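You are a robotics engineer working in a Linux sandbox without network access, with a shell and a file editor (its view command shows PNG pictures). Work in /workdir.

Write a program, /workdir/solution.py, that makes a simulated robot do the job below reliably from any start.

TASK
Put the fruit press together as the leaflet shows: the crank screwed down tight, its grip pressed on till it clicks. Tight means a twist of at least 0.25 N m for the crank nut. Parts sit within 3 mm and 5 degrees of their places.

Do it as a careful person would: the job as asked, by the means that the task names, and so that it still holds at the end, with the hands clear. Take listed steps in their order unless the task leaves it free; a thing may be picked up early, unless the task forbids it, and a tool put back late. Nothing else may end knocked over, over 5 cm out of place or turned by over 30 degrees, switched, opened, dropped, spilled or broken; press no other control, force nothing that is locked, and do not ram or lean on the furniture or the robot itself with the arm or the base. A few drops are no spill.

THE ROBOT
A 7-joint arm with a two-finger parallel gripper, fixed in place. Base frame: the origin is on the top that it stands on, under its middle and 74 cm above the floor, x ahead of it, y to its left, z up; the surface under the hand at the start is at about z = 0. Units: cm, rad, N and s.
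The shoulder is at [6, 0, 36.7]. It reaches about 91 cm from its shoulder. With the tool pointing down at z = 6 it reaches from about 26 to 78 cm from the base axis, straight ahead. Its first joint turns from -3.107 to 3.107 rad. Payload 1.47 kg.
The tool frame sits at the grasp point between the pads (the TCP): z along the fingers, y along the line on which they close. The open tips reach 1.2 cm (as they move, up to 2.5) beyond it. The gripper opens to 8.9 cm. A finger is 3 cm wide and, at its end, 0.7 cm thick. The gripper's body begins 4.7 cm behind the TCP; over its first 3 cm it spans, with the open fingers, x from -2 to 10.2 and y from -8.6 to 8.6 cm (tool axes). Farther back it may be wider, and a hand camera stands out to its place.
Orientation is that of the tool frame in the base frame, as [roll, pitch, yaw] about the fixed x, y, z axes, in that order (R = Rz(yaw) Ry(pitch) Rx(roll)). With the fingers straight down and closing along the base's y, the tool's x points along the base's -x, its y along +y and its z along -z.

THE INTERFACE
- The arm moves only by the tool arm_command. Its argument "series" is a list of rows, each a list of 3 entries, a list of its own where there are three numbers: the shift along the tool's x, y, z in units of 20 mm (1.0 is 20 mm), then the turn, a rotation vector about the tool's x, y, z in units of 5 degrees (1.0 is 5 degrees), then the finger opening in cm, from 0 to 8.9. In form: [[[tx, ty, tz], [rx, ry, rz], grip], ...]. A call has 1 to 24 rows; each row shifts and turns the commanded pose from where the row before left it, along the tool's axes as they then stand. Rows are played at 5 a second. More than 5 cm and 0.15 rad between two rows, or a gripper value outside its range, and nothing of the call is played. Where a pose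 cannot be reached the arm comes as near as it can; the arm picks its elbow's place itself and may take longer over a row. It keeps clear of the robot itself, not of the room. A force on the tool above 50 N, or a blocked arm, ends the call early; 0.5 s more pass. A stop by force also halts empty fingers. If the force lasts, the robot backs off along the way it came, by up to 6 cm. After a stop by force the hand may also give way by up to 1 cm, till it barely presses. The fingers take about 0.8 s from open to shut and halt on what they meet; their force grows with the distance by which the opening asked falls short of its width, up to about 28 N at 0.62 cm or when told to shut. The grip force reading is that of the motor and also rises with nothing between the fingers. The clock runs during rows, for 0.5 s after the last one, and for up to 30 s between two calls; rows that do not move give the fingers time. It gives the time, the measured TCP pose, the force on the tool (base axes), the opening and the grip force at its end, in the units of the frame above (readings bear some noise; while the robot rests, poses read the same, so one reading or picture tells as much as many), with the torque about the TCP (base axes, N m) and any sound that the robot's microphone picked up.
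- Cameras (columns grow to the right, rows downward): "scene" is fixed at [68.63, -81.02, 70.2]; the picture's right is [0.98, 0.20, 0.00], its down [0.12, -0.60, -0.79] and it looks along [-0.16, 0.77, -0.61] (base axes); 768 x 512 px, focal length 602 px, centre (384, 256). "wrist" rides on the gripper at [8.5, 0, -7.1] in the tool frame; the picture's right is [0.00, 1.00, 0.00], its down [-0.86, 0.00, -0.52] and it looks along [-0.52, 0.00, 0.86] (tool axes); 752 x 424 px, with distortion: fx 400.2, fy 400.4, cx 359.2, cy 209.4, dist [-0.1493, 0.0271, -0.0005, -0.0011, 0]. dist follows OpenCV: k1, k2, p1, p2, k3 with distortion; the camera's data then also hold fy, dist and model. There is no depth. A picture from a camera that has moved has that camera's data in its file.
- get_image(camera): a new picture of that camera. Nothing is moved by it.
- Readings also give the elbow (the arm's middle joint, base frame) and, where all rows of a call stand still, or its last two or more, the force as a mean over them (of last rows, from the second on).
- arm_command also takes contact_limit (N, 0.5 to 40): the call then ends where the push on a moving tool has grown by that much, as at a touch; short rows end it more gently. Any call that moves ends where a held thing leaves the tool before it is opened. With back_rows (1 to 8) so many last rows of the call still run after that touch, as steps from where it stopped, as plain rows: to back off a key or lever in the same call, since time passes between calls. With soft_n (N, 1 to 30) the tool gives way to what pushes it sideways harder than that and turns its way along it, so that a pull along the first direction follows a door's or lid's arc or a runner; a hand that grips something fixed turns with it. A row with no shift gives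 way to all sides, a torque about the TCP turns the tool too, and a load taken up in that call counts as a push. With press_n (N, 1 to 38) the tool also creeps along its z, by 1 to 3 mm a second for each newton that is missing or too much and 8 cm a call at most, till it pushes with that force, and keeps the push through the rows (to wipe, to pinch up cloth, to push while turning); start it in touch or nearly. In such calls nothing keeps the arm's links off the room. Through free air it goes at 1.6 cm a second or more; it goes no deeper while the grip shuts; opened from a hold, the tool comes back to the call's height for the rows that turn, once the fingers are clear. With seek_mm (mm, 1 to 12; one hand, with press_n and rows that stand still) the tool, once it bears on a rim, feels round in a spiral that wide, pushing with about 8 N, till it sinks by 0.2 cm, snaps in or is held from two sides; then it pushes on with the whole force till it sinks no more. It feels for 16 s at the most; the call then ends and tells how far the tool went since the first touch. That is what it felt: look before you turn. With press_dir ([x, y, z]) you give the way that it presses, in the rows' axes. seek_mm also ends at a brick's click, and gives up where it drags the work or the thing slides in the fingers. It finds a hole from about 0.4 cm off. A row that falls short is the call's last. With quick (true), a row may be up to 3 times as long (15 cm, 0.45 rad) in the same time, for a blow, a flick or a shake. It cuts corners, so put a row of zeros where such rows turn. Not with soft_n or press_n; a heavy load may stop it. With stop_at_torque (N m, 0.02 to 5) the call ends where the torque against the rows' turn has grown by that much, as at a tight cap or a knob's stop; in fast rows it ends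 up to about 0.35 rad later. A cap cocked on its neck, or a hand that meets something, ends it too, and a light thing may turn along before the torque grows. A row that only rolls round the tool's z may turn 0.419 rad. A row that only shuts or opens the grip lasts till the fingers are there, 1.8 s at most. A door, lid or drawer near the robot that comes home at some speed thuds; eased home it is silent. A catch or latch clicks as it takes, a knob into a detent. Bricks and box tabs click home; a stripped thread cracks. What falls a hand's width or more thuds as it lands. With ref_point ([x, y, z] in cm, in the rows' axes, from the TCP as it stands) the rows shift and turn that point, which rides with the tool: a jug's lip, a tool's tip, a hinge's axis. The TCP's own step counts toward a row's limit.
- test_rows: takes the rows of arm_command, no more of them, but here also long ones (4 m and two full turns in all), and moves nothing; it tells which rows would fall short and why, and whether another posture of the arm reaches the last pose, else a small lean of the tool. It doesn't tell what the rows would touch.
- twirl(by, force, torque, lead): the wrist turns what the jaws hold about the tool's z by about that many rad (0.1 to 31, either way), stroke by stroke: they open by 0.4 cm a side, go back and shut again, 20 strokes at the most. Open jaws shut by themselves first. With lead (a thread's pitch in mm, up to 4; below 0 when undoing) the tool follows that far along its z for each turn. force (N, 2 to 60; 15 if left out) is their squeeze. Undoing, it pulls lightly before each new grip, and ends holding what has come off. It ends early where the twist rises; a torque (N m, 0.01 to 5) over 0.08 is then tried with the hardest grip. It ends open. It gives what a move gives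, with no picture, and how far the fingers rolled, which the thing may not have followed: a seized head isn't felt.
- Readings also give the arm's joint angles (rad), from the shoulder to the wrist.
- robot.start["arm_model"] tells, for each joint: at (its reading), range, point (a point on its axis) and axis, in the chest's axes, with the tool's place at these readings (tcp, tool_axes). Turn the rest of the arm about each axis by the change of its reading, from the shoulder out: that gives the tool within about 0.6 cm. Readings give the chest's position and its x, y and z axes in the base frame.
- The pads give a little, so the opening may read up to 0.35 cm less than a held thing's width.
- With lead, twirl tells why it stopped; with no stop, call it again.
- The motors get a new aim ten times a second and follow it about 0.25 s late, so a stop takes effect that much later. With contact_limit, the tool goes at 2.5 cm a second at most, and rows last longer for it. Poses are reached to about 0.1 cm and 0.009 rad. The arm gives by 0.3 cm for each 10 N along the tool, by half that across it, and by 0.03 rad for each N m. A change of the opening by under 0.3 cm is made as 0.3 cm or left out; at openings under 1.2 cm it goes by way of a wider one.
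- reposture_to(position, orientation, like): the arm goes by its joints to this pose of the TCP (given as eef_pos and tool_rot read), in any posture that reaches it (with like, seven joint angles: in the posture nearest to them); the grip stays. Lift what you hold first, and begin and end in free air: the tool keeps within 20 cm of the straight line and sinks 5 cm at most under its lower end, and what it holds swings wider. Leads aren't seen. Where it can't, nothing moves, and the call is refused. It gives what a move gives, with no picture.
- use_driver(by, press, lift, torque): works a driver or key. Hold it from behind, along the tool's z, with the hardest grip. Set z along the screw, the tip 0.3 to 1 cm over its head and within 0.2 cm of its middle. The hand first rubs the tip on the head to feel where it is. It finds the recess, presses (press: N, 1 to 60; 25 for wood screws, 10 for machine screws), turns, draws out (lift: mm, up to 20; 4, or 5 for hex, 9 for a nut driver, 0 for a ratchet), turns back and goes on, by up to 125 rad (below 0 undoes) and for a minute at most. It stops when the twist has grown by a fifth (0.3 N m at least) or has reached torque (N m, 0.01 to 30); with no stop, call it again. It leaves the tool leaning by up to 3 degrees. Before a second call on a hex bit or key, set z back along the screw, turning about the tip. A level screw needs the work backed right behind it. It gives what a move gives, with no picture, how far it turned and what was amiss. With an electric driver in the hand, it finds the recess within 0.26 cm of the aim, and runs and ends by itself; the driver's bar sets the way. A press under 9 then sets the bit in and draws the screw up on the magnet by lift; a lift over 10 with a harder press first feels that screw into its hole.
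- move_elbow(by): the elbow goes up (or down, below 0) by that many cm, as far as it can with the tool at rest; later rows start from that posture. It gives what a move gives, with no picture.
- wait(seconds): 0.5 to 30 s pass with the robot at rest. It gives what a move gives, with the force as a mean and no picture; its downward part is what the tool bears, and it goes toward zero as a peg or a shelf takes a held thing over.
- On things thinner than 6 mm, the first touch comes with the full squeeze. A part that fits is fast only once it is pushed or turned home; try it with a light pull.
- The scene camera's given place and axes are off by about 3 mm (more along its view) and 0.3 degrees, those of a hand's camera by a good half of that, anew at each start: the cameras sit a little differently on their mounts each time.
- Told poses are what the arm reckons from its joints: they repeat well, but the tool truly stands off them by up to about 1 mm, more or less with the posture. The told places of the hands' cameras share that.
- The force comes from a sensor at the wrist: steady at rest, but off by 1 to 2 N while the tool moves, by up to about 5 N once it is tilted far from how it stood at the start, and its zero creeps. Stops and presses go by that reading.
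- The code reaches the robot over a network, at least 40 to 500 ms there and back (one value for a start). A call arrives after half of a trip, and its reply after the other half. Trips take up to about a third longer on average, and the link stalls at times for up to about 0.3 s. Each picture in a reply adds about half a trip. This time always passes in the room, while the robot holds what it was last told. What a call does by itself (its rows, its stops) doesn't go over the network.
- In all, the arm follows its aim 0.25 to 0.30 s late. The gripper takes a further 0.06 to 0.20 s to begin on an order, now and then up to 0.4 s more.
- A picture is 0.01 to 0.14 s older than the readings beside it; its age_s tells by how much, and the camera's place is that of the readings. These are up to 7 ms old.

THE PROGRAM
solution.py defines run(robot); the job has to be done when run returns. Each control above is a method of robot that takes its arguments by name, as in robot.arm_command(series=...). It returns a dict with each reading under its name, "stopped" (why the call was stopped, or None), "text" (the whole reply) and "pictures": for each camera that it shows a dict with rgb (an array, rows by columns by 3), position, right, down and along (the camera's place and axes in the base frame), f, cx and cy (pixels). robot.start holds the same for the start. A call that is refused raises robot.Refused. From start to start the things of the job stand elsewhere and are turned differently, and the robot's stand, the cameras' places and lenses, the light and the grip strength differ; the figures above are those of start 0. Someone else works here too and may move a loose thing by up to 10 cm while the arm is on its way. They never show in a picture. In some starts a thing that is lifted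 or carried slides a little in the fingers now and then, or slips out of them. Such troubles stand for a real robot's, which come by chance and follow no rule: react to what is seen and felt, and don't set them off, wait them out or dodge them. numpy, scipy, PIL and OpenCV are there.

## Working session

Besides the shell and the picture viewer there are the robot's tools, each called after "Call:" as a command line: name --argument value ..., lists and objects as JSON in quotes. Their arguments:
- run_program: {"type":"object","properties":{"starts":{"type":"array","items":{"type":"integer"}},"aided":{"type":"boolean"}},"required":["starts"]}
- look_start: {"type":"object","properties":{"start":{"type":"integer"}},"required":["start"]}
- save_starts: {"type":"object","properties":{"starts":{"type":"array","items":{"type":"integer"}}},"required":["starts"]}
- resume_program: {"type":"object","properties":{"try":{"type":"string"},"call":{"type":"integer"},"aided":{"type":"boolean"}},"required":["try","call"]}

Start 0 reads:
clock: 0.0
eef_pos: [37.11, 14.21, 37.08]
tool_rot: [-3.141, 0.0, 3.141]
wrist_force: [0.0, 0.0, 0.0]
moment: [0.0, 0.0, 0.0]
gripper_width: 8.88
grasp_force: 0.1
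joint angles: [1.199, -0.588, -0.621, 2.34, -0.34, 1.312, -2.391]
elbow: [4.2, -12.91, 63.5]
chest position: [0.0, -0.02, 36.69]
chest axes: [[1.0, 0.0, 0.0], [0.0, 1.0, 0.0], [0.0, 0.0, 1.0]]
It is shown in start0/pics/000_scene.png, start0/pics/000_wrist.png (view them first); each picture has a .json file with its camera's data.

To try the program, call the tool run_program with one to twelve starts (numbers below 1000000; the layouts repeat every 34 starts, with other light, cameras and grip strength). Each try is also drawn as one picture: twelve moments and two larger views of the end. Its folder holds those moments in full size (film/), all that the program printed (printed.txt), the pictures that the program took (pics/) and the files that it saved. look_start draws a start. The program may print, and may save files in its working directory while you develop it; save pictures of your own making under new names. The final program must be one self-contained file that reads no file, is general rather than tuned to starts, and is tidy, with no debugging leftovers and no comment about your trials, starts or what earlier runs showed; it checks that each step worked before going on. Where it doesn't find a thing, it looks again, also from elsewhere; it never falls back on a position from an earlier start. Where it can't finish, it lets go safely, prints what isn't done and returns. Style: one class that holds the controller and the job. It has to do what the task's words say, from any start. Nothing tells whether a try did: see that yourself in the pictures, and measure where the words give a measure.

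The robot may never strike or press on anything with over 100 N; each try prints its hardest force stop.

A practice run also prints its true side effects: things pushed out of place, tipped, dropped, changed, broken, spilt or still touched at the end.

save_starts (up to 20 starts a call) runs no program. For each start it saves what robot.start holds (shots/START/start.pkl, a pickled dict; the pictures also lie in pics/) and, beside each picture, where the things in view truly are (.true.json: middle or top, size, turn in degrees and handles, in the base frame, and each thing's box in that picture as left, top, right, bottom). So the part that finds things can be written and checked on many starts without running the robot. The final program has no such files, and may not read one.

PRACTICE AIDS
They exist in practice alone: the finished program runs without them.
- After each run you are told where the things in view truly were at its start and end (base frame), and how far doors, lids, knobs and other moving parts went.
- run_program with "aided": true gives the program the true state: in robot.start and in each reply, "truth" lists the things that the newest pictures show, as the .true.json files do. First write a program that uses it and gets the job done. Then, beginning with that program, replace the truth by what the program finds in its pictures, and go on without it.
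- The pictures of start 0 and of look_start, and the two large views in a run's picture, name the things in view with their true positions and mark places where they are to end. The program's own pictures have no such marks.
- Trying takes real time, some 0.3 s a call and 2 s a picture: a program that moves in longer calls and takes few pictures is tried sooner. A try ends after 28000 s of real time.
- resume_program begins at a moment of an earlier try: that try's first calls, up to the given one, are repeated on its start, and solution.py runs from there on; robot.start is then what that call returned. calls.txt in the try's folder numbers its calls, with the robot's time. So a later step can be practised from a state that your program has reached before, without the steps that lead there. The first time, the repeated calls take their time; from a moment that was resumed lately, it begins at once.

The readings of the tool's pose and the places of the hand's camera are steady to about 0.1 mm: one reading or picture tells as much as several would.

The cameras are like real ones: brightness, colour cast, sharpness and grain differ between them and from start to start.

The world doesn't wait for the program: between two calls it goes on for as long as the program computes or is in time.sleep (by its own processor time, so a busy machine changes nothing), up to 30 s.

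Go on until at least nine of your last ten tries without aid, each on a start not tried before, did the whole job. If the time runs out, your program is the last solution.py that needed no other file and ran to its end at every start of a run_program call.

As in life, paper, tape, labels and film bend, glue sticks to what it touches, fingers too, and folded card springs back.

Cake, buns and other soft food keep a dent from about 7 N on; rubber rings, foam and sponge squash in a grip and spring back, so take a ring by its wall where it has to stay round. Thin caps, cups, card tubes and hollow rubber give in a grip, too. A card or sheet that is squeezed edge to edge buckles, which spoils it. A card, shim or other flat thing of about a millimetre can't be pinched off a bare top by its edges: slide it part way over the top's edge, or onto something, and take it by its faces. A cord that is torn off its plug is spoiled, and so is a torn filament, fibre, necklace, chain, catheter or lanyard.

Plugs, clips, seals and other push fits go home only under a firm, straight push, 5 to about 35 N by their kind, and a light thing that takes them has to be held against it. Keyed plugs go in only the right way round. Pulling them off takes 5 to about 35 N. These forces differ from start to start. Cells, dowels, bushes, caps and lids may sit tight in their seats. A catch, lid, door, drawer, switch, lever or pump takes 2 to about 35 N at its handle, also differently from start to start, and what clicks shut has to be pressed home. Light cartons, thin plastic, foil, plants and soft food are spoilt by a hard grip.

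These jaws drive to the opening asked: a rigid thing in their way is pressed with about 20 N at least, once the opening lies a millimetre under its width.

```bash
cd /workdir; ls -laR . | head -50; cat start0/pics/*.json; nproc; free -g; python3 -c "import cv2, scipy, numpy; print(cv2.__version__, scipy.__version__, numpy.__version__)"
```

```text
.:
total 16
drwxr-xr-x  4 agent agent 4096 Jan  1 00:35 .
drwxr-xr-x 22 root  root  4096 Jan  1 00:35 ..
drwxr-xr-x  2 agent agent 4096 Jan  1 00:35 pics
drwxr-xr-x  3 agent agent 4096 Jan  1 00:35 start0

./pics:
total 8
drwxr-xr-x 2 agent agent 4096 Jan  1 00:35 .
drwxr-xr-x 4 agent agent 4096 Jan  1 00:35 ..

./start0:
total 12
drwxr-xr-x 3 agent agent 4096 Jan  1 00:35 .
drwxr-xr-x 4 agent agent 4096 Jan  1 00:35 ..
drwxr-xr-x 2 agent agent 4096 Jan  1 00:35 pics

./start0/pics:
total 1032
drwxr-xr-x 2 agent agent   4096 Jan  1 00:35 .
drwxr-xr-x 3 agent agent   4096 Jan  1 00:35 ..
-rw-r--r-- 1 agent agent    192 Jan  1  1970 000_scene.json
-rw-r--r-- 1 agent agent 569307 Jan  1  1970 000_scene.png
-rw-r--r-- 1 agent agent    273 Jan  1  1970 000_wrist.json
-rw-r--r-- 1 agent agent 467149 Jan  1  1970 000_wrist.png
{"position": [68.63, -81.02, 70.2], "right": [0.9804, 0.1969, 0.0], "down": [0.1207, -0.6011, -0.79], "along": [-0.1555, 0.7746, -0.6131], "f": 602.2, "cx": 384.0, "cy": 256.0, "age_s": 0.118}{"position": [28.57, 14.23, 44.11], "right": [0.0016, 1.0, -0.0003], "down": [0.8561, -0.0012, 0.5168], "along": [0.5168, -0.001, -0.8561], "f": 400.2, "cx": 359.2, "cy": 209.4, "fy": 400.4, "dist": [-0.1493, 0.0271, -0.0005, -0.0011, 0], "model": "radial", "age_s": 0.095}2
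               total        used        free      shared  buff/cache   available
Mem:               3           0           3           0           0           3
Swap:              0           0           0
4.12.0 1.16.1 2.3.5
```

View /workdir/start0/pics/000_scene.png

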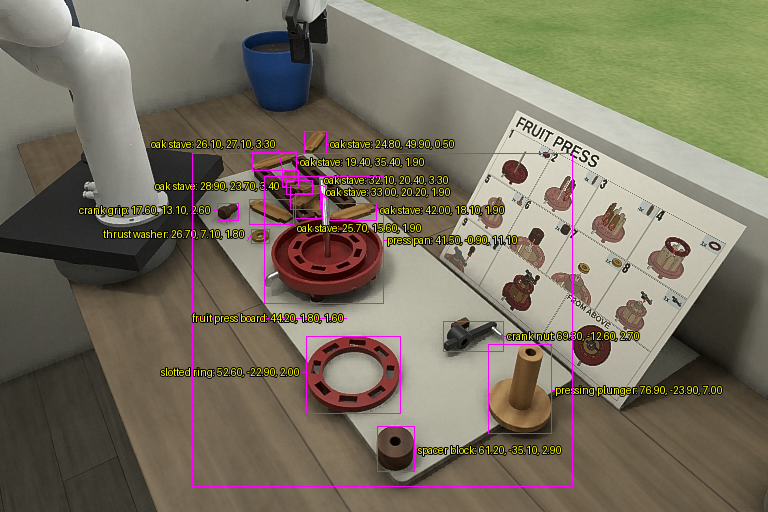

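View /workdir/start0/pics/000_wrist.png

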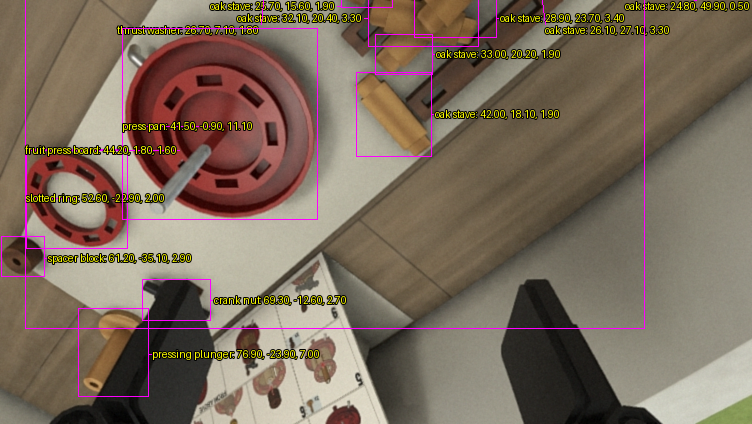

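Call:
save_starts --starts '[0,1,2,3,4,5,6,7,8,9,10,11,12,13,14,15,16,17,18,19]'

```text
shots/0: start.pkl, pics/000_scene.true.json, pics/000_wrist.true.json
shots/1: start.pkl, pics/000_scene.true.json, pics/000_wrist.true.json
shots/2: start.pkl, pics/000_scene.true.json, pics/000_wrist.true.json
shots/3: start.pkl, pics/000_scene.true.json, pics/000_wrist.true.json
shots/4: start.pkl, pics/000_scene.true.json, pics/000_wrist.true.json
shots/5: start.pkl, pics/000_scene.true.json, pics/000_wrist.true.json
shots/6: start.pkl, pics/000_scene.true.json, pics/000_wrist.true.json
shots/7: start.pkl, pics/000_scene.true.json, pics/000_wrist.true.json
shots/8: start.pkl, pics/000_scene.true.json, pics/000_wrist.true.json
shots/9: start.pkl, pics/000_scene.true.json, pics/000_wrist.true.json
shots/10: start.pkl, pics/000_scene.true.json, pics/000_wrist.true.json
shots/11: start.pkl, pics/000_scene.true.json, pics/000_wrist.true.json
shots/12: start.pkl, pics/000_scene.true.json, pics/000_wrist.true.json
shots/13: start.pkl, pics/000_scene.true.json, pics/000_wrist.true.json
shots/14: start.pkl, pics/000_scene.true.json, pics/000_wrist.true.json
shots/15: start.pkl, pics/000_scene.true.json, pics/000_wrist.true.json
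shots/16: start.pkl, pics/000_scene.true.json, pics/000_wrist.true.json
shots/17: start.pkl, pics/000_scene.true.json, pics/000_wrist.true.json
shots/18: start.pkl, pics/000_scene.true.json, pics/000_wrist.true.json
shots/19: start.pkl, pics/000_scene.true.json, pics/000_wrist.true.json
```

Call:
look_start --start 1

```text
clock: 0.0
eef_pos: [44.88, -11.4, 33.9]
tool_rot: [-3.142, 0.002, 3.142]
wrist_force: [0.0, 0.0, 0.0]
moment: [0.0, 0.0, 0.0]
gripper_width: 8.88
grasp_force: 0.1
joint angles: [-1.799, -0.874, 1.161, 2.18, 0.789, 1.454, 2.203]
elbow: [15.52, 19.49, 57.1]
chest position: [-0.01, -0.01, 36.68]
chest axes: [[1.0, 0.0004, 0.0], [-0.0004, 1.0, 0.0], [0.0, 0.0, 1.0]]
pictures: runs/002_start1/pics/000_scene.png, runs/002_start1/pics/000_wrist.png
```

```bash
cd /workdir; ls shots/0 shots/0/pics; cat shots/0/pics/000_scene.true.json; echo; python3 -c "
import pickle
d=pickle.load(open('shots/0/start.pkl','rb'))
for k,v in d.items():
    if k=='pictures':
        for c in v: print(c,{a:(b if a!='rgb' else b.shape) for a,b in v[c].items()})
    else: print(k,v)
"
```

```text
shots/0:
pics
start.pkl

shots/0/pics:
000_scene.json
000_scene.png
000_scene.true.json
000_wrist.json
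000_wrist.png
000_wrist.true.json
{"time_s": 0.0, "things": [{"name": "oak stave", "centre": [24.8, 49.9, 0.5], "size": [3.3, 1.0, 10.5], "yaw": 177.0, "tilt": 90, "foot_top_z": [0.0, 1.0], "box": [304, 131, 326, 153]}, {"name": "oak stave", "centre": [19.4, 35.4, 1.9], "size": [3.3, 1.0, 10.5], "yaw": 139.0, "tilt": 90, "foot_top_z": [1.4, 2.4], "box": [252, 152, 296, 170]}, {"name": "oak stave", "centre": [28.9, 23.7, 3.4], "size": [3.3, 1.0, 10.5], "yaw": -135.0, "tilt": 72, "foot_top_z": [1.3, 5.6], "box": [286, 180, 312, 194]}, {"name": "oak stave", "centre": [33.0, 20.2, 1.9], "size": [3.3, 1.0, 10.5], "yaw": -134.0, "tilt": 90, "foot_top_z": [1.4, 2.4], "box": [295, 193, 322, 218]}, {"name": "oak stave", "centre": [32.1, 20.4, 3.3], "size": [3.3, 1.0, 10.5], "yaw": 168.0, "tilt": 81, "foot_top_z": [1.8, 4.8], "box": [290, 185, 320, 209]}, {"name": "oak stave", "centre": [26.1, 27.1, 3.3], "size": [3.3, 1.0, 10.5], "yaw": -159.0, "tilt": 74, "foot_top_z": [1.3, 5.3], "box": [282, 170, 298, 187]}, {"name": "oak stave", "centre": [25.7, 15.6, 1.9], "size": [3.3, 1.0, 10.5], "yaw": -114.0, "tilt": 90, "foot_top_z": [1.4, 2.4], "box": [249, 199, 293, 224]}, {"name": "oak stave", "centre": [42.0, 18.1, 1.9], "size": [3.3, 1.0, 10.5], "yaw": 131.0, "tilt": 90, "foot_top_z": [1.4, 2.4], "box": [329, 203, 376, 220]}, {"name": "slotted ring", "centre": [52.6, -22.9, 2.0], "size": [13.6, 13.6, 1.2], "yaw": -173.0, "tilt": 0, "foot_top_z": [1.4, 2.6], "box": [306, 336, 400, 413]}, {"name": "pressing plunger", "centre": [76.9, -23.9, 7.0], "size": [8.7, 8.7, 11.2], "yaw": -109.0, "tilt": 0, "foot_top_z": [1.4, 12.6], "box": [488, 344, 551, 433]}, {"name": "spacer block", "centre": [61.2, -35.1, 2.9], "size": [4.8, 4.8, 3.0], "yaw": -76.0, "tilt": 0, "foot_top_z": [1.4, 4.4], "box":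 [377, 426, 414, 471]}, {"name": "thrust washer", "centre": [26.7, 7.1, 1.8], "size": [3.4, 3.4, 0.8], "yaw": 158.0, "tilt": 0, "foot_top_z": [1.4, 2.2], "box": [251, 229, 269, 243]}, {"name": "crank nut", "centre": [69.3, -12.6, 2.7], "size": [10.6, 3.0, 4.5], "yaw": 47.0, "tilt": 90, "foot_top_z": [0.6, 4.8], "box": [443, 321, 503, 351]}, {"name": "crank grip", "centre": [17.6, 13.1, 2.6], "size": [2.6, 2.6, 4.2], "yaw": 149.0, "tilt": 81, "foot_top_z": [0.5, 4.6], "box": [217, 203, 238, 220]}, {"name": "press pan", "centre": [41.5, -0.9, 11.1], "size": [19.6, 22.2, 19.4], "yaw": -45.0, "tilt": 0, "foot_top_z": [1.4, 20.8], "box": [264, 176, 383, 303]}, {"name": "fruit press board", "centre": [44.2, 1.8, 1.6], "size": [84.0, 32.0, 3.1], "yaw": -45.0, "tilt": 0, "foot_top_z": [0.0, 3.1], "box": [192, 153, 572, 486]}]}
stopped None
text clock: 0.0
eef_pos: [37.11, 14.21, 37.08]
tool_rot: [-3.141, 0.0, 3.141]
wrist_force: [0.0, 0.0, 0.0]
moment: [0.0, 0.0, 0.0]
gripper_width: 8.88
grasp_force: 0.1
joint angles: [1.199, -0.588, -0.621, 2.34, -0.34, 1.312, -2.391]
elbow: [4.2, -12.91, 63.5]
chest position: [0.0, -0.02, 36.69]
chest axes: [[1.0, 0.0, 0.0], [0.0, 1.0, 0.0], [0.0, 0.0, 1.0]]
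clock 0.0
eef_pos [37.11, 14.21, 37.08]
tool_rot [-3.141, 0.0, 3.141]
wrist_force [0.0, 0.0, 0.0]
moment [0.0, 0.0, 0.0]
gripper_width 8.88
grasp_force 0.1
joint angles [1.199, -0.588, -0.621, 2.34, -0.34, 1.312, -2.391]
elbow [4.2, -12.91, 63.5]
chest position [0.0, -0.02, 36.69]
chest axes [[1.0, 0.0, 0.0], [0.0, 1.0, 0.0], [0.0, 0.0, 1.0]]
scene {'position': array([ 68.63, -81.02,  70.2 ]), 'right': array([0.9804, 0.1969, 0.    ]), 'down': array([ 0.1207, -0.6011, -0.79  ]), 'along': array([-0.1555,  0.7746, -0.6131]), 'f': 602.2, 'cx': 384.0, 'cy': 256.0, 'age_s': 0.118, 'rgb': (512, 768, 3)}
wrist {'position': array([28.57, 14.23, 44.11]), 'right': array([ 1.6e-03,  1.0e+00, -3.0e-04]), 'down': array([ 0.8561, -0.0012,  0.5168]), 'along': array([ 0.5168, -0.001 , -0.8561]), 'f': 400.2, 'cx': 359.2, 'cy': 209.4, 'fy': 400.4, 'dist': array([-0.1493,  0.0271, -0.0005, -0.0011,  0.    ]), 'model': 'radial', 'age_s': 0.095, 'rgb': (424, 752, 3)}
arm_model {'at': [1.19869, -0.58748, -0.62221, 2.34014, -0.34051, 1.31284, -2.39075], 'range': [[-3.05433, 3.05433], [-2.02458, 2.05949], [-3.05433, 3.05433], [-0.05236, 3.15905], [-3.05433, 3.05433], [-1.65806, 3.10669], [-3.05433, 3.05433]], 'point': [[6.0, 0.0, 0.0], [6.0, 0.0, 0.0], [0.1, -15.13, 24.39], [4.24, -12.93, 26.75], [31.58, 9.04, 25.07], [31.58, 9.04, 25.07], [37.13, 14.22, 15.36]], 'axis': [[0.0, 0.0, 1.0], [-0.9316, 0.3636, 0.0], [-0.2015, -0.5164, 0.8323], [-0.5807, 0.7473, 0.3231], [0.7068, 0.6596, -0.2555], [-0.6823, 0.7311, 0.0001], [-0.0004, -0.0002, -1.0]], 'slides': [False, False, False, False, False, False, False], 'tcp': [37.12, 14.22, 0.38], 'tool_axes': [[-1.0, -0.0001, 0.0004], [-0.0001, 1.0, -0.0002], [-0.0004, -0.0002, -1.0]]}
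```

View /workdir/runs/002_start1/pics/000_scene.png

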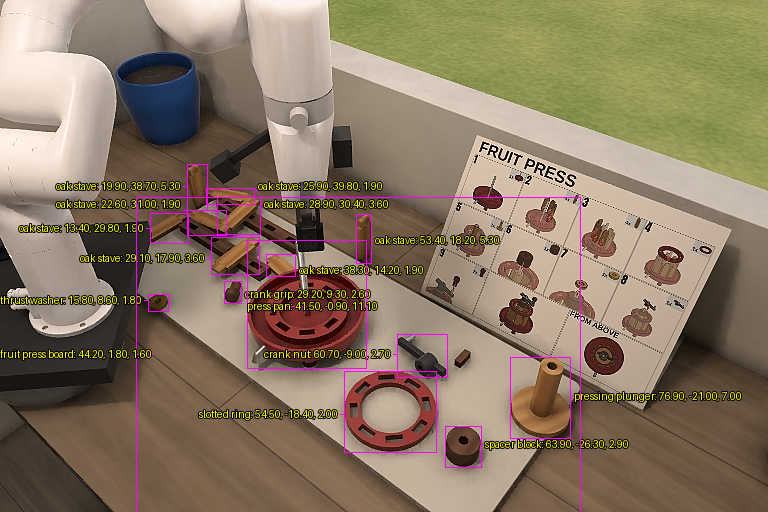

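Call:
save_starts --starts '[20,21,22,23,24,25,26,27,28,29,30,31,32,33]'

```text
shots/20: start.pkl, pics/000_scene.true.json, pics/000_wrist.true.json
shots/21: start.pkl, pics/000_scene.true.json, pics/000_wrist.true.json
shots/22: start.pkl, pics/000_scene.true.json, pics/000_wrist.true.json
shots/23: start.pkl, pics/000_scene.true.json, pics/000_wrist.true.json
shots/24: start.pkl, pics/000_scene.true.json, pics/000_wrist.true.json
shots/25: start.pkl, pics/000_scene.true.json, pics/000_wrist.true.json
shots/26: start.pkl, pics/000_scene.true.json, pics/000_wrist.true.json
shots/27: start.pkl, pics/000_scene.true.json, pics/000_wrist.true.json
shots/28: start.pkl, pics/000_scene.true.json, pics/000_wrist.true.json
shots/29: start.pkl, pics/000_scene.true.json, pics/000_wrist.true.json
shots/30: start.pkl, pics/000_scene.true.json, pics/000_wrist.true.json
shots/31: start.pkl, pics/000_scene.true.json, pics/000_wrist.true.json
shots/32: start.pkl, pics/000_scene.true.json, pics/000_wrist.true.json
shots/33: start.pkl, pics/000_scene.true.json, pics/000_wrist.true.json
```

```bash
cd /workdir; mkdir -p dev; cat > dev/sheet.py <<'E'
import pickle, numpy as np, cv2, sys
def load(s): return pickle.load(open(f'shots/{s}/start.pkl','rb'))
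for k in range(0,34,4):
    ims=[]
    for s in range(k,k+4):
        s=min(s,33)
        im=load(s)['pictures']['scene']['rgb'][:,:,::-1].copy()
        cv2.putText(im,str(s),(10,30),0,1,(0,255,255),2)
        ims.append(im)
    cv2.imwrite(f'dev/sheet{k}.png',np.vstack([np.hstack(ims[:2]),np.hstack(ims[2:])]))
E
python3 dev/sheet.py; python3 - <<'E'
import json
for s in range(34):
    t=json.load(open(f'shots/{s}/pics/000_scene.true.json'))['things']
    print('==',s)
    print('  staves',[(tuple(x['centre']),int(x['yaw']),x['tilt']) for x in t if x['name']=='oak stave'])
    print('  ',[(x['name'][-6:],tuple(x['centre']),int(x['yaw']),x['tilt']) for x in t if x['name']!='oak stave'])
E
```

```text
== 0
  staves [((24.8, 49.9, 0.5), 177, 90), ((19.4, 35.4, 1.9), 139, 90), ((28.9, 23.7, 3.4), -135, 72), ((33.0, 20.2, 1.9), -134, 90), ((32.1, 20.4, 3.3), 168, 81), ((26.1, 27.1, 3.3), -159, 74), ((25.7, 15.6, 1.9), -114, 90), ((42.0, 18.1, 1.9), 131, 90)]
   [('d ring', (52.6, -22.9, 2.0), -173, 0), ('lunger', (76.9, -23.9, 7.0), -109, 0), (' block', (61.2, -35.1, 2.9), -76, 0), ('washer', (26.7, 7.1, 1.8), 158, 0), ('nk nut', (69.3, -12.6, 2.7), 47, 90), ('k grip', (17.6, 13.1, 2.6), 149, 81), ('ss pan', (41.5, -0.9, 11.1), -45, 0), (' board', (44.2, 1.8, 1.6), -45, 0)]
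== 1
  staves [((28.9, 30.4, 3.6), -41, 98), ((29.1, 17.9, 3.6), 140, 90), ((25.9, 39.8, 1.9), -112, 90), ((19.9, 38.7, 5.3), -128, 0), ((13.4, 29.8, 1.9), 135, 90), ((22.6, 31.0, 1.9), -126, 90), ((38.3, 14.2, 1.9), 35, 90), ((53.4, 18.2, 5.3), 46, 0)]
   [('d ring', (54.5, -18.4, 2.0), -45, 0), ('lunger', (76.9, -21.0, 7.0), 22, 0), (' block', (63.9, -26.3, 2.9), 51, 0), ('washer', (15.8, 8.6, 1.8), -32, 0), ('nk nut', (60.7, -9.0, 2.7), 126, 90), ('k grip', (29.2, 9.3, 2.6), 154, 81), ('ss pan', (41.5, -0.9, 11.1), -45, 0), (' board', (44.2, 1.8, 1.6), -45, 0)]
== 2
  staves [((22.3, 26.1, 4.6), 138, 90), ((28.0, 41.9, 5.3), 139, 0), ((32.7, 20.5, 1.9), -130, 90), ((36.4, 32.7, 1.8), -105, 79), ((33.2, 9.1, 1.9), 109, 90), ((20.7, 25.4, 3.6), -44, 90), ((33.1, 37.4, 1.5), -109, 82), ((56.7, 18.4, 5.3), 19, 0)]
   [('d ring', (52.0, -16.1, 2.0), -46, 0), ('lunger', (83.1, -22.1, 6.6), 142, 15), (' block', (61.4, -33.1, 2.9), -119, 0), ('washer', (25.4, 4.6, 1.8), -29, 0), ('nk nut', (62.7, -5.2, 2.7), -62, 90), ('k grip', (17.6, 14.7, 2.6), 119, 81), ('ss pan', (41.5, -0.9, 11.1), -45, 0), (' board', (44.2, 1.8, 1.6), -45, 0)]
== 3
  staves [((42.0, 53.2, 1.6), -18, 77), ((29.8, 28.7, 1.9), -174, 90), ((34.1, 51.9, 1.9), 93, 90), ((27.7, 45.6, 1.9), -166, 90), ((30.8, 39.7, 6.7), 29, 0), ((39.9, 36.6, 1.9), -177, 90), ((48.4, 40.0, 1.9), -166, 90), ((52.8, 32.0, 5.3), -107, 0)]
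   [('d ring', (22.9, -8.5, 2.0), 96, 0), ('lunger', (35.5, -27.2, 7.0), -52, 0), (' block', (21.5, -23.4, 2.9), 25, 0), ('washer', (23.6, 33.4, 1.8), 136, 0), ('nk nut', (45.2, 2.3, 2.7), -116, 90), ('k grip', (23.6, 27.9, 2.6), 114, 81), ('ss pan', (28.7, 10.0, 11.1), -90, 0), (' board', (32.5, 10.0, 1.6), -90, 0)]
== 4
  staves [((45.4, 4.5, 3.5), -35, 83), ((39.6, 9.8, 1.9), 157, 90), ((47.8, 0.6, 1.9), 173, 90), ((53.4, -10.4, 0.5), 54, 90), ((24.8, -11.1, 1.9), -81, 90), ((34.4, -9.7, 3.6), 116, 90), ((31.5, 10.8, 1.9), 101, 90), ((46.4, -32.1, 1.9), 162, 90)]
   [('d ring', (17.7, -53.5, 2.0), -105, 0), ('lunger', (42.4, -66.0, 7.0), -70, 0), (' block', (22.1, -68.4, 2.9), -121, 0), ('washer', (22.2, -15.6, 1.8), 122, 0), ('nk nut', (41.9, -53.0, 2.7), 172, 90), ('k grip', (14.1, -13.6, 2.1), -179, 180)]
== 5
  staves [((40.2, 0.2, 6.7), 25, 0), ((29.8, -9.7, 1.9), 168, 90), ((37.6, -5.9, 1.9), 178, 90), ((28.5, -22.3, 1.9), 155, 90), ((54.9, -2.2, 0.5), 93, 90), ((38.3, 6.3, 1.9), -89, 90), ((47.2, 4.4, 1.9), -156, 90), ((47.8, -16.8, 1.9), 167, 90)]
   [('d ring', (25.5, -56.5, 2.0), -90, 0), ('lunger', (44.1, -72.0, 7.0), -90, 0), (' block', (20.1, -68.0, 2.9), 17, 0), ('washer', (19.9, -11.2, 1.8), 1, 0), ('nk nut', (37.5, -58.6, 2.7), 97, 90), ('k grip', (19.2, -21.0, 2.6), -124, 81), ('ss pan', (28.7, -35.0, 11.1), -90, 0), (' board', (32.5, -35.0, 1.6), -90, 0)]
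== 6
  staves [((67.1, 25.1, 2.9), 133, 90), ((78.8, 24.3, 2.0), -66, 73), ((72.5, 19.6, 1.9), -48, 90), ((56.7, 14.6, 1.9), 129, 90), ((66.5, 24.1, 1.9), 148, 90), ((77.7, 16.1, 3.6), 143, 90), ((73.2, 7.4, 6.7), -168, 0), ((68.9, -3.6, 5.3), 45, 0)]
   [('d ring', (24.0, -12.0, 2.0), -135, 0), ('lunger', (22.6, -28.9, 7.0), -49, 0), (' block', (11.4, -16.2, 2.9), 17, 0), ('washer', (37.5, 17.4, 0.4), -55, 0), ('nk nut', (32.6, -31.4, 2.7), 34, 90), ('k grip', (46.5, 22.1, 2.6), 126, 81), ('eaflet', (45.6, -39.3, 13.3), -136, 0), ('ss pan', (41.5, 0.9, 11.1), -135, 0)]
== 7
  staves [((26.0, 25.9, 3.3), -15, 76), ((32.4, 24.0, 1.9), -128, 90), ((36.8, 16.9, 1.9), 55, 90), ((37.4, 33.6, 1.2), 46, 90), ((29.0, 41.2, 5.3), 105, 0), ((20.0, 35.2, 1.9), 133, 90), ((21.1, 18.7, 1.9), 69, 90), ((58.5, 8.4, 1.9), -142, 90)]
   [('d ring', (47.3, -24.7, 1.9), 81, 11), ('lunger', (76.6, -23.7, 7.0), -27, 0), (' block', (59.6, -32.4, 2.9), -53, 0), ('washer', (24.9, 13.6, 1.8), 90, 0), ('nk nut', (61.6, -5.5, 2.7), 82, 90), ('k grip', (23.9, 3.4, 2.6), -107, 81), ('ss pan', (41.5, -0.9, 11.1), -45, 0), (' board', (44.2, 1.8, 1.6), -45, 0)]
== 8
  staves [((28.5, 9.1, 1.9), 179, 90), ((36.5, -5.5, 3.3), -82, 74), ((29.9, -2.4, 1.9), 176, 90), ((43.3, 0.1, 3.6), 95, 89), ((50.5, -4.4, 0.5), 180, 90), ((43.9, 11.6, 1.9), 93, 90), ((36.2, 0.2, 3.4), -72, 73), ((45.5, -35.5, 1.9), 174, 90)]
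   [('d ring', (25.1, -55.0, 2.0), 149, 0), ('lunger', (36.4, -75.4, 6.4), -152, 12), (' block', (20.5, -71.9, 2.9), -22, 0), ('washer', (16.9, -12.6, 1.8), 21, 0), ('nk nut', (44.4, -53.4, 2.7), -69, 90), ('k grip', (26.3, -16.9, 2.6), 68, 81), ('ss pan', (28.7, -30.0, 11.1), -90, 0), (' board', (32.5, -30.0, 1.6), -90, 0)]
== 9
  staves [((38.8, 6.7, 2.9), -7, 90), ((39.2, -4.4, 6.7), 30, 0), ((47.8, -1.4, 1.9), -171, 90), ((39.3, 4.6, 1.9), -14, 90), ((41.4, 8.9, 3.9), -69, 86), ((29.5, -1.2, 2.8), -7, 80), ((28.0, -6.6, 1.9), 156, 90), ((46.8, -28.2, 1.9), -142, 90)]
   [('d ring', (19.1, -51.3, 2.0), -99, 0), ('lunger', (31.3, -76.2, 6.3), 39, 11), (' block', (20.2, -64.2, 2.9), 83, 0), ('washer', (15.3, -8.5, 1.2), 100, 30), ('nk nut', (37.7, -61.9, 2.7), -169, 90), ('k grip', (20.7, -5.3, 2.6), 104, 81), ('ss pan', (28.7, -30.0, 11.1), -90, 0), (' board', (32.5, -30.0, 1.6), -90, 0)]
== 10
  staves [((57.6, -47.7, 2.5), 22, 68), ((70.4, -49.5, 1.3), -90, 90), ((58.9, -38.2, 6.7), 126, 0), ((64.9, -38.0, 6.7), -21, 0), ((79.8, -38.8, 1.9), -103, 90), ((76.8, -42.4, 3.6), 0, 90), ((57.9, -24.8, 1.9), 155, 90), ((53.3, -45.4, 1.9), 12, 90)]
   [('d ring', (19.4, -20.5, 2.0), 73, 0), ('lunger', (2.3, -35.6, 7.0), -152, 0), (' block', (5.9, -22.8, 2.9), -139, 0), ('washer', (62.6, -22.3, 1.8), -38, 0), ('nk nut', (17.2, -37.7, 2.7), 2, 90), ('k grip', (60.8, -13.1, 1.2), 105, 82), ('ss pan', (40.0, -28.7, 11.1), -180, 0), (' board', (40.0, -32.5, 1.6), -180, 0)]
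== 11
  staves [((31.2, 10.9, 1.9), 54, 90), ((13.2, 32.6, 1.2), -45, 90), ((22.5, 37.2, 2.7), -31, 90), ((27.8, 26.8, 1.9), 46, 90), ((21.5, 19.9, 1.9), 26, 90), ((37.7, 17.8, 1.9), -141, 90), ((27.6, 42.2, 5.3), 122, 0), ((54.2, 17.9, 5.3), -160, 0)]
   [('d ring', (53.0, -15.3, 2.0), 139, 0), ('lunger', (74.4, -21.3, 7.0), 102, 0), (' block', (61.2, -26.1, 2.9), -57, 0), ('washer', (14.6, 22.2, 1.8), -48, 0), ('nk nut', (66.3, -6.4, 2.7), -168, 90), ('k grip', (17.7, 8.2, 2.6), -43, 81), ('ss pan', (41.5, -0.9, 11.1), -45, 0), (' board', (44.2, 1.8, 1.6), -45, 0)]
== 12
  staves [((27.2, 19.3, 2.7), 44, 99), ((27.2, 23.4, 1.9), -49, 90), ((31.4, 27.0, 3.1), 30, 100), ((3.8, 26.4, 1.9), 24, 90), ((12.8, 32.5, 3.1), 66, 78), ((18.1, 37.2, 3.6), 117, 90), ((18.8, 33.8, 1.9), 105, 90), ((39.7, 38.2, 1.9), 35, 90)]
   [('d ring', (66.9, 18.6, 2.0), -85, 0), ('lunger', (82.6, 35.8, 7.0), -3, 0), (' block', (85.2, 19.7, 2.9), -63, 0), ('washer', (22.8, 12.3, 1.8), 53, 0), ('nk nut', (59.9, 41.6, 2.7), -173, 90), ('k grip', (29.0, 8.8, 2.1), -141, 180), ('ss pan', (45.0, 23.7, 11.1), 0, 0)]
== 13
  staves [((46.9, 5.0, 1.9), 180, 90), ((37.6, -12.2, 2.6), -8, 83), ((27.1, -10.2, 2.9), -45, 90), ((43.9, 11.4, 3.1), -108, 90), ((40.0, 3.4, 1.9), 175, 90), ((28.3, -11.3, 1.9), 20, 90), ((35.9, -17.2, 1.9), 121, 90), ((51.6, -12.7, 5.3), 57, 0)]
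   [('d ring', (26.2, -52.9, 2.0), -136, 0), ('lunger', (35.8, -74.8, 6.5), -42, 14), (' block', (20.6, -69.5, 2.9), -50, 0), ('washer', (17.3, -8.0, 1.8), 145, 0), ('nk nut', (45.9, -44.1, 2.7), 100, 90), ('k grip', (26.2, 0.2, 2.6), 119, 81)]
== 14
  staves [((36.8, 10.9, 6.7), -104, 0), ((35.7, 25.5, 1.9), -104, 90), ((34.9, -8.2, 3.0), 30, 77), ((37.3, -7.7, 1.9), 131, 90), ((26.8, 6.8, 1.9), -168, 90), ((32.0, -0.3, 2.6), -3, 84), ((33.6, 11.0, 3.3), 160, 75), ((62.2, -4.6, 1.9), -5, 90)]
   [('d ring', (55.5, -37.2, 2.0), 131, 0), ('lunger', (78.2, -28.8, 7.0), 165, 0), (' block', (66.9, -49.2, 2.9), 90, 0), ('washer', (25.7, -10.3, 1.4), -72, 41), ('nk nut', (72.9, -19.6, 2.7), 57, 90), ('k grip', (30.0, -19.5, 1.2), -131, 81), ('ss pan', (48.6, -15.1, 11.1), -45, 0), (' board', (51.3, -12.4, 1.6), -45, 0)]
== 15
  staves [((26.9, 14.5, 3.6), 17, 90), ((39.0, 8.3, 1.9), 51, 90), ((28.7, 18.5, 1.9), -148, 90), ((39.7, 23.8, 5.3), -171, 0), ((26.3, 6.1, 1.9), -119, 90), ((33.5, -1.4, 1.9), 78, 90), ((30.4, 25.0, 6.7), -110, 0), ((55.0, 13.6, 5.3), -123, 0)]
   [('d ring', (61.7, -40.1, 2.0), 137, 0), ('lunger', (82.9, -28.0, 7.0), -51, 0), (' block', (74.0, -48.9, 2.9), -67, 0), ('washer', (23.3, -10.1, 0.4), 73, 0), ('nk nut', (68.7, -17.2, 2.7), 31, 90), ('k grip', (36.8, -8.3, 2.6), -104, 81), ('ss pan', (48.6, -15.1, 11.1), -45, 0), (' board', (51.3, -12.4, 1.6), -45, 0)]
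== 16
  staves [((37.6, 2.2, 3.6), -33, 90), ((31.9, 0.9, 1.9), -150, 90), ((22.7, 19.9, 1.7), -104, 102), ((28.1, 25.8, 5.3), 140, 0), ((46.0, -0.7, 1.9), 37, 90), ((36.1, 9.3, 3.2), -14, 77), ((49.5, 13.8, 1.6), 78, 99), ((66.6, -2.2, 5.3), -104, 0)]
   [('d ring', (54.2, -39.1, 1.8), -12, 11), ('lunger', (79.2, -35.2, 7.0), 83, 0), (' block', (69.3, -51.7, 2.9), -158, 0), ('washer', (34.1, -7.3, 1.8), -31, 0), ('nk nut', (63.4, -20.9, 2.7), 51, 90), ('k grip', (23.4, -5.7, 2.6), 130, 81)]
== 17
  staves [((56.9, -0.1, 0.5), -68, 90), ((28.3, 8.8, 2.9), 170, 90), ((30.7, 21.4, 1.9), -29, 90), ((49.9, 8.8, 1.5), -157, 83), ((28.5, 6.8, 1.9), 178, 90), ((39.7, 26.0, 0.5), 93, 90), ((38.7, 17.9, 1.9), -19, 90), ((51.8, -24.6, 5.3), 22, 0)]
   [('d ring', (22.8, -41.1, 2.0), -36, 0), ('lunger', (40.7, -37.3, 7.0), -111, 0), (' block', (21.6, -55.7, 2.9), -96, 0), ('washer', (17.6, 2.2, 1.8), -106, 0), ('nk nut', (29.3, -65.9, 1.3), 162, 90), ('k grip', (23.5, -5.0, 2.6), -111, 81), ('ss pan', (28.7, -20.0, 11.1), -90, 0), (' board', (32.5, -20.0, 1.6), -90, 0)]
== 18
  staves [((21.8, 30.5, 6.7), -75, 0), ((24.6, 20.5, 3.4), 131, 108), ((40.4, 31.4, 0.5), 42, 90), ((29.7, 37.8, 1.9), 29, 90), ((25.3, 26.1, 3.4), 135, 72), ((36.9, 17.2, 1.9), -160, 90), ((31.4, 5.1, 1.9), 161, 90), ((49.9, 12.6, 1.9), -151, 90)]
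   [('d ring', (56.0, -18.4, 2.0), -11, 0), ('lunger', (81.0, -23.9, 6.6), -83, 17), (' block', (59.5, -35.6, 2.9), 110, 0), ('washer', (18.9, 5.0, 1.8), 103, 0), ('nk nut', (64.8, -1.5, 2.7), 134, 90), ('k grip', (26.2, 3.8, 2.6), -138, 81), ('ss pan', (41.5, -0.9, 11.1), -45, 0), (' board', (44.2, 1.8, 1.6), -45, 0)]
== 19
  staves [((42.5, 13.2, 1.3), -90, 90), ((39.4, -6.6, 1.9), 0, 90), ((36.0, 4.1, 3.5), 80, 72), ((42.4, -4.1, 3.6), 91, 90), ((28.8, 0.3, 1.9), -173, 90), ((28.4, -11.2, 1.9), -160, 90), ((30.8, 2.2, 2.7), -1, 87), ((51.5, -26.7, 5.3), -69, 0)]
   [('d ring', (14.5, -51.6, 1.7), 73, 9), ('lunger', (42.3, -74.0, 6.7), 59, 18), (' block', (19.9, -69.7, 2.9), 72, 0), ('washer', (18.2, -12.8, 1.8), 22, 0), ('nk nut', (39.3, -43.8, 2.7), -2, 90), ('k grip', (26.6, -16.1, 2.6), 30, 82), ('ss pan', (28.7, -30.0, 11.1), -90, 0), (' board', (32.5, -30.0, 1.6), -90, 0)]
== 20
  staves [((27.1, 42.9, 5.3), 144, 0), ((22.8, 38.4, 6.7), -79, 0), ((36.6, 12.9, 1.9), 136, 90), ((23.7, 32.2, 1.9), -142, 90), ((15.8, 25.8, 1.9), -143, 90), ((38.8, 29.6, 1.9), 53, 90), ((24.4, 16.1, 1.9), 39, 90), ((47.7, 19.6, 1.9), 53, 90)]
   [('d ring', (54.5, -18.4, 2.0), -45, 0), ('lunger', (74.3, -23.9, 7.0), 103, 0), (' block', (59.4, -29.7, 2.9), 163, 0), ('washer', (15.6, 12.2, 1.8), -47, 0), ('nk nut', (58.6, 7.6, 2.7), 140, 90), ('k grip', (28.7, 5.3, 2.6), -135, 81)]
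== 21
  staves [((38.5, 10.8, 1.9), 167, 90), ((53.6, 17.1, 0.5), -33, 90), ((38.9, -7.4, 1.9), 156, 90), ((37.1, -2.0, 2.9), 164, 84), ((48.0, -2.5, 1.9), 12, 90), ((33.5, -17.1, 1.9), -90, 90), ((29.4, -8.2, 1.9), 19, 90), ((45.7, -18.4, 1.9), -36, 90)]
   [('d ring', (14.1, -50.7, 1.6), -158, 9), ('lunger', (43.5, -69.5, 7.0), -1, 0), (' block', (23.3, -66.5, 2.9), -157, 0), ('washer', (20.8, -9.1, 1.8), 86, 0), ('nk nut', (31.9, -57.4, 2.7), 0, 90), ('k grip', (25.7, 5.8, 2.6), -154, 81)]
== 22
  staves [((26.0, 5.6, 1.9), -85, 90), ((31.2, 23.4, 6.7), 70, 0), ((28.6, 18.1, 1.9), 179, 90), ((35.0, 31.7, 1.9), 88, 90), ((38.0, 5.6, 1.9), -29, 90), ((50.6, 14.8, 1.4), 145, 82), ((39.1, 9.7, 2.9), -161, 90), ((54.8, 9.5, 0.5), 109, 90)]
   [('d ring', (20.7, -31.3, 2.0), 167, 0), ('lunger', (41.4, -48.6, 7.0), 65, 0), (' block', (21.9, -51.9, 2.9), -137, 0), ('washer', (22.2, 12.6, 1.8), 79, 0), ('nk nut', (45.9, -32.9, 2.7), 80, 90), ('k grip', (25.2, 24.4, 2.6), 147, 81), ('ss pan', (28.7, -10.0, 11.1), -90, 0), (' board', (32.5, -10.0, 1.6), -90, 0)]
== 23
  staves [((38.4, 29.5, 1.9), 47, 90), ((40.7, 8.7, 1.9), -21, 90), ((40.0, 10.1, 3.3), -19, 90), ((21.3, 18.0, 1.9), -155, 90), ((29.2, 15.8, 3.4), -54, 107), ((22.0, 31.6, 1.9), -141, 90), ((28.6, 37.3, 1.9), 83, 90), ((58.4, 12.6, 1.2), -135, 90)]
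   [('d ring', (49.9, -28.3, 1.8), 61, 10), ('lunger', (82.8, -29.5, 6.5), 11, 16), (' block', (65.9, -34.6, 2.9), 128, 0), ('washer', (30.5, 0.6, 1.8), 114, 0), ('nk nut', (64.5, -15.8, 2.7), 177, 90), ('k grip', (18.9, -0.8, 1.2), -150, 82), ('ss pan', (45.0, -4.5, 11.1), -45, 0), (' board', (47.7, -1.7, 1.6), -45, 0)]
== 24
  staves [((64.4, 9.7, 2.5), 152, 83), ((50.0, 8.3, 2.8), 129, 80), ((70.7, 15.3, 3.1), -107, 83), ((69.9, 16.9, 1.9), 11, 90), ((59.3, 3.7, 1.9), 152, 90), ((64.6, 21.4, 1.9), -40, 90), ((45.0, 6.2, 1.9), -61, 90), ((53.0, -7.5, 1.9), -109, 90)]
   [('d ring', (17.0, -19.1, 2.0), -135, 0), ('lunger', (8.1, -42.5, 6.6), 163, 16), (' block', (2.7, -29.4, 2.9), -28, 0), ('washer', (42.6, 13.9, 1.8), 54, 0), ('nk nut', (31.3, -32.8, 2.7), 71, 90), ('k grip', (46.9, 19.5, 2.6), 90, 81), ('eaflet', (36.4, -47.7, 13.3), -135, 0), ('ss pan', (34.4, -6.1, 11.1), -135, 0)]
== 25
  staves [((21.2, 18.1, 1.9), -156, 90), ((24.2, 12.1, 2.4), -48, 90), ((34.7, 21.9, 1.9), 39, 90), ((30.3, 20.9, 3.5), 7, 84), ((42.7, 24.8, 1.9), -120, 90), ((41.3, 6.0, 1.9), 128, 90), ((37.3, 30.8, 2.3), -11, 72), ((50.7, 12.7, 1.9), -88, 90)]
   [('d ring', (51.4, -30.7, 1.7), -62, 9), ('lunger', (76.2, -26.3, 7.0), 116, 0), (' block', (68.5, -38.3, 2.9), -89, 0), ('washer', (24.1, 3.5, 1.8), -149, 0), ('nk nut', (61.9, -16.0, 2.7), 153, 90), ('k grip', (18.9, 8.9, 2.6), -134, 81)]
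== 26
  staves [((36.3, 0.3, 3.5), -76, 79), ((37.8, 6.6, 1.9), 173, 90), ((34.5, -19.3, 5.4), -18, 48), ((49.9, 6.5, 5.3), -52, 0), ((29.3, -11.1, 1.9), -13, 90), ((29.5, 3.2, 1.9), -19, 90), ((33.1, 12.8, 1.6), -59, 81), ((52.6, -18.0, 5.3), -179, 0)]
   [('d ring', (25.5, -51.5, 2.0), -90, 0), ('lunger', (37.6, -67.9, 7.0), -128, 0), (' block', (17.1, -67.4, 2.9), -147, 0), ('washer', (19.5, -15.3, 1.8), -167, 0), ('nk nut', (39.2, -51.9, 2.7), 8, 90), ('k grip', (20.0, -7.3, 2.6), 127, 81), ('ss pan', (28.7, -30.0, 11.1), -90, 0), (' board', (32.5, -30.0, 1.6), -90, 0)]
== 27
  staves [((25.7, 14.2, 1.9), -139, 90), ((37.2, 35.8, 1.3), -96, 97), ((24.7, 40.1, 1.9), -74, 90), ((31.8, 28.4, 3.6), -45, 90), ((27.0, 31.2, 3.4), 167, 75), ((18.5, 18.3, 1.9), -9, 90), ((19.6, 33.0, 1.9), -104, 90), ((49.4, 13.0, 1.9), 34, 90)]
   [('d ring', (50.8, -23.1, 2.0), 61, 0), ('lunger', (78.5, -19.9, 7.0), 111, 0), (' block', (66.4, -32.7, 2.9), -33, 0), ('washer', (17.7, 2.5, 0.4), 146, 0), ('nk nut', (62.3, -8.5, 2.7), 107, 90), ('k grip', (13.9, 23.0, 2.6), -131, 81), ('ss pan', (41.5, -0.9, 11.1), -45, 0), (' board', (44.2, 1.8, 1.6), -45, 0)]
== 28
  staves [((50.6, -1.1, 0.5), -173, 90), ((29.6, -12.6, 1.9), 176, 90), ((41.4, -3.6, 3.4), 73, 107), ((37.2, -16.2, 3.1), -35, 80), ((30.2, -1.4, 1.9), -29, 90), ((49.6, -8.7, 1.6), -140, 80), ((26.7, -19.2, 3.1), -6, 90), ((47.8, -33.3, 1.9), -22, 90)]
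   [('d ring', (15.6, -61.2, 1.8), 178, 11), ('lunger', (39.2, -69.9, 7.0), 48, 0), (' block', (21.4, -74.3, 2.9), 120, 0), ('washer', (15.1, -26.2, 1.1), 3, 27), ('nk nut', (38.9, -57.1, 2.7), 2, 90), ('k grip', (13.4, -15.6, 1.2), -123, 81), ('ss pan', (28.7, -40.0, 11.1), -90, 0), (' board', (32.5, -40.0, 1.6), -90, 0)]
== 29
  staves [((71.7, 14.4, 6.7), -160, 0), ((76.3, 21.2, 1.9), 139, 90), ((57.2, 12.7, 2.9), 135, 90), ((64.0, 25.0, 1.9), -171, 90), ((79.9, 12.6, 2.5), -143, 67), ((60.5, 23.9, 2.6), -56, 98), ((51.8, 16.9, 3.1), 137, 90), ((55.4, 3.7, 1.9), -124, 90)]
   [('d ring', (23.1, -10.6, 2.0), -133, 0), ('lunger', (22.2, -32.2, 7.0), -74, 0), (' block', (17.1, -21.5, 2.9), -116, 0), ('washer', (46.3, 22.7, 1.8), 86, 0), ('nk nut', (34.4, -19.2, 2.7), 54, 90), ('k grip', (47.8, 13.2, 2.6), 115, 81), ('eaflet', (43.5, -40.6, 13.3), -135, 0), ('ss pan', (41.5, 0.9, 11.1), -135, 0)]
== 30
  staves [((36.3, 64.8, 3.4), -95, 73), ((31.2, 71.3, 6.7), 24, 0), ((46.1, 70.8, 1.9), -123, 90), ((30.1, 64.3, 1.9), -170, 90), ((48.0, 59.6, 1.9), -7, 90), ((37.8, 42.8, 1.9), 102, 90), ((29.1, 47.2, 1.9), -170, 90), ((50.0, 40.6, 5.3), -108, 0)]
   [('d ring', (25.5, 8.5, 2.0), -90, 0), ('lunger', (35.0, -9.0, 7.0), -140, 0), (' block', (21.4, -9.8, 2.9), -34, 0), ('washer', (17.7, 51.1, 1.8), -126, 0), ('nk nut', (45.0, 19.3, 2.7), 76, 90), ('k grip', (25.3, 56.8, 2.6), 134, 81), ('ss pan', (28.7, 30.0, 11.1), -90, 0), (' board', (32.5, 30.0, 1.6), -90, 0)]
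== 31
  staves [((40.0, 67.4, 1.9), -7, 90), ((34.1, 58.8, 3.6), 91, 90), ((29.9, 67.1, 1.9), 158, 90), ((29.3, 56.2, 1.9), 25, 90), ((32.1, 67.8, 3.5), 78, 99), ((28.7, 43.1, 1.9), -93, 90), ((38.4, 46.4, 1.9), 161, 90), ((48.1, 44.1, 1.9), 149, 90)]
   [('d ring', (20.4, 10.0, 2.0), -98, 0), ('lunger', (39.0, -10.2, 7.0), 139, 0), (' block', (17.5, -10.5, 2.9), -176, 0), ('washer', (14.5, 47.4, 0.4), 166, 0), ('nk nut', (37.7, 9.8, 2.7), 165, 90), ('k grip', (12.4, 57.9, 1.2), -8, 82), ('eaflet', (60.3, 0.8, 13.3), -90, 0), ('ss pan', (28.7, 30.0, 11.1), -90, 0)]
== 32
  staves [((21.5, 36.6, 1.9), -38, 90), ((33.4, 9.3, 1.9), -108, 90), ((36.8, 30.0, 1.9), -144, 90), ((20.1, 14.9, 1.9), -55, 90), ((8.6, 36.3, 0.5), -115, 90), ((18.3, 22.7, 1.9), 47, 90), ((28.0, 26.9, 1.9), -156, 90), ((59.3, 14.7, 5.3), -128, 0)]
   [('d ring', (57.1, -19.8, 2.0), -123, 0), ('lunger', (73.5, -25.8, 7.0), 167, 0), (' block', (67.2, -36.5, 2.4), -106, 26), ('washer', (18.4, 3.8, 1.3), 14, 37), ('nk nut', (69.8, -11.2, 2.7), -162, 90), ('k grip', (19.0, 9.9, 2.6), 161, 82)]
== 33
  staves [((34.4, 15.9, 2.1), -90, 97), ((29.3, 0.0, 1.9), -18, 90), ((43.1, 0.1, 3.6), 54, 90), ((27.4, 5.7, 1.9), 146, 90), ((37.1, 4.4, 3.0), -22, 82), ((46.7, 9.8, 1.9), -145, 90), ((29.5, -17.1, 1.9), 87, 90), ((51.7, -13.9, 5.3), -14, 0)]
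   [('d ring', (25.5, -51.5, 2.0), -90, 0), ('lunger', (35.7, -74.7, 6.5), 67, 14), (' block', (20.0, -68.0, 2.9), 76, 0), ('washer', (26.1, -6.8, 1.8), 120, 0), ('nk nut', (41.6, -56.4, 2.7), 167, 90), ('k grip', (18.4, -12.7, 2.6), 137, 81), ('ss pan', (28.7, -30.0, 11.1), -90, 0)]
```

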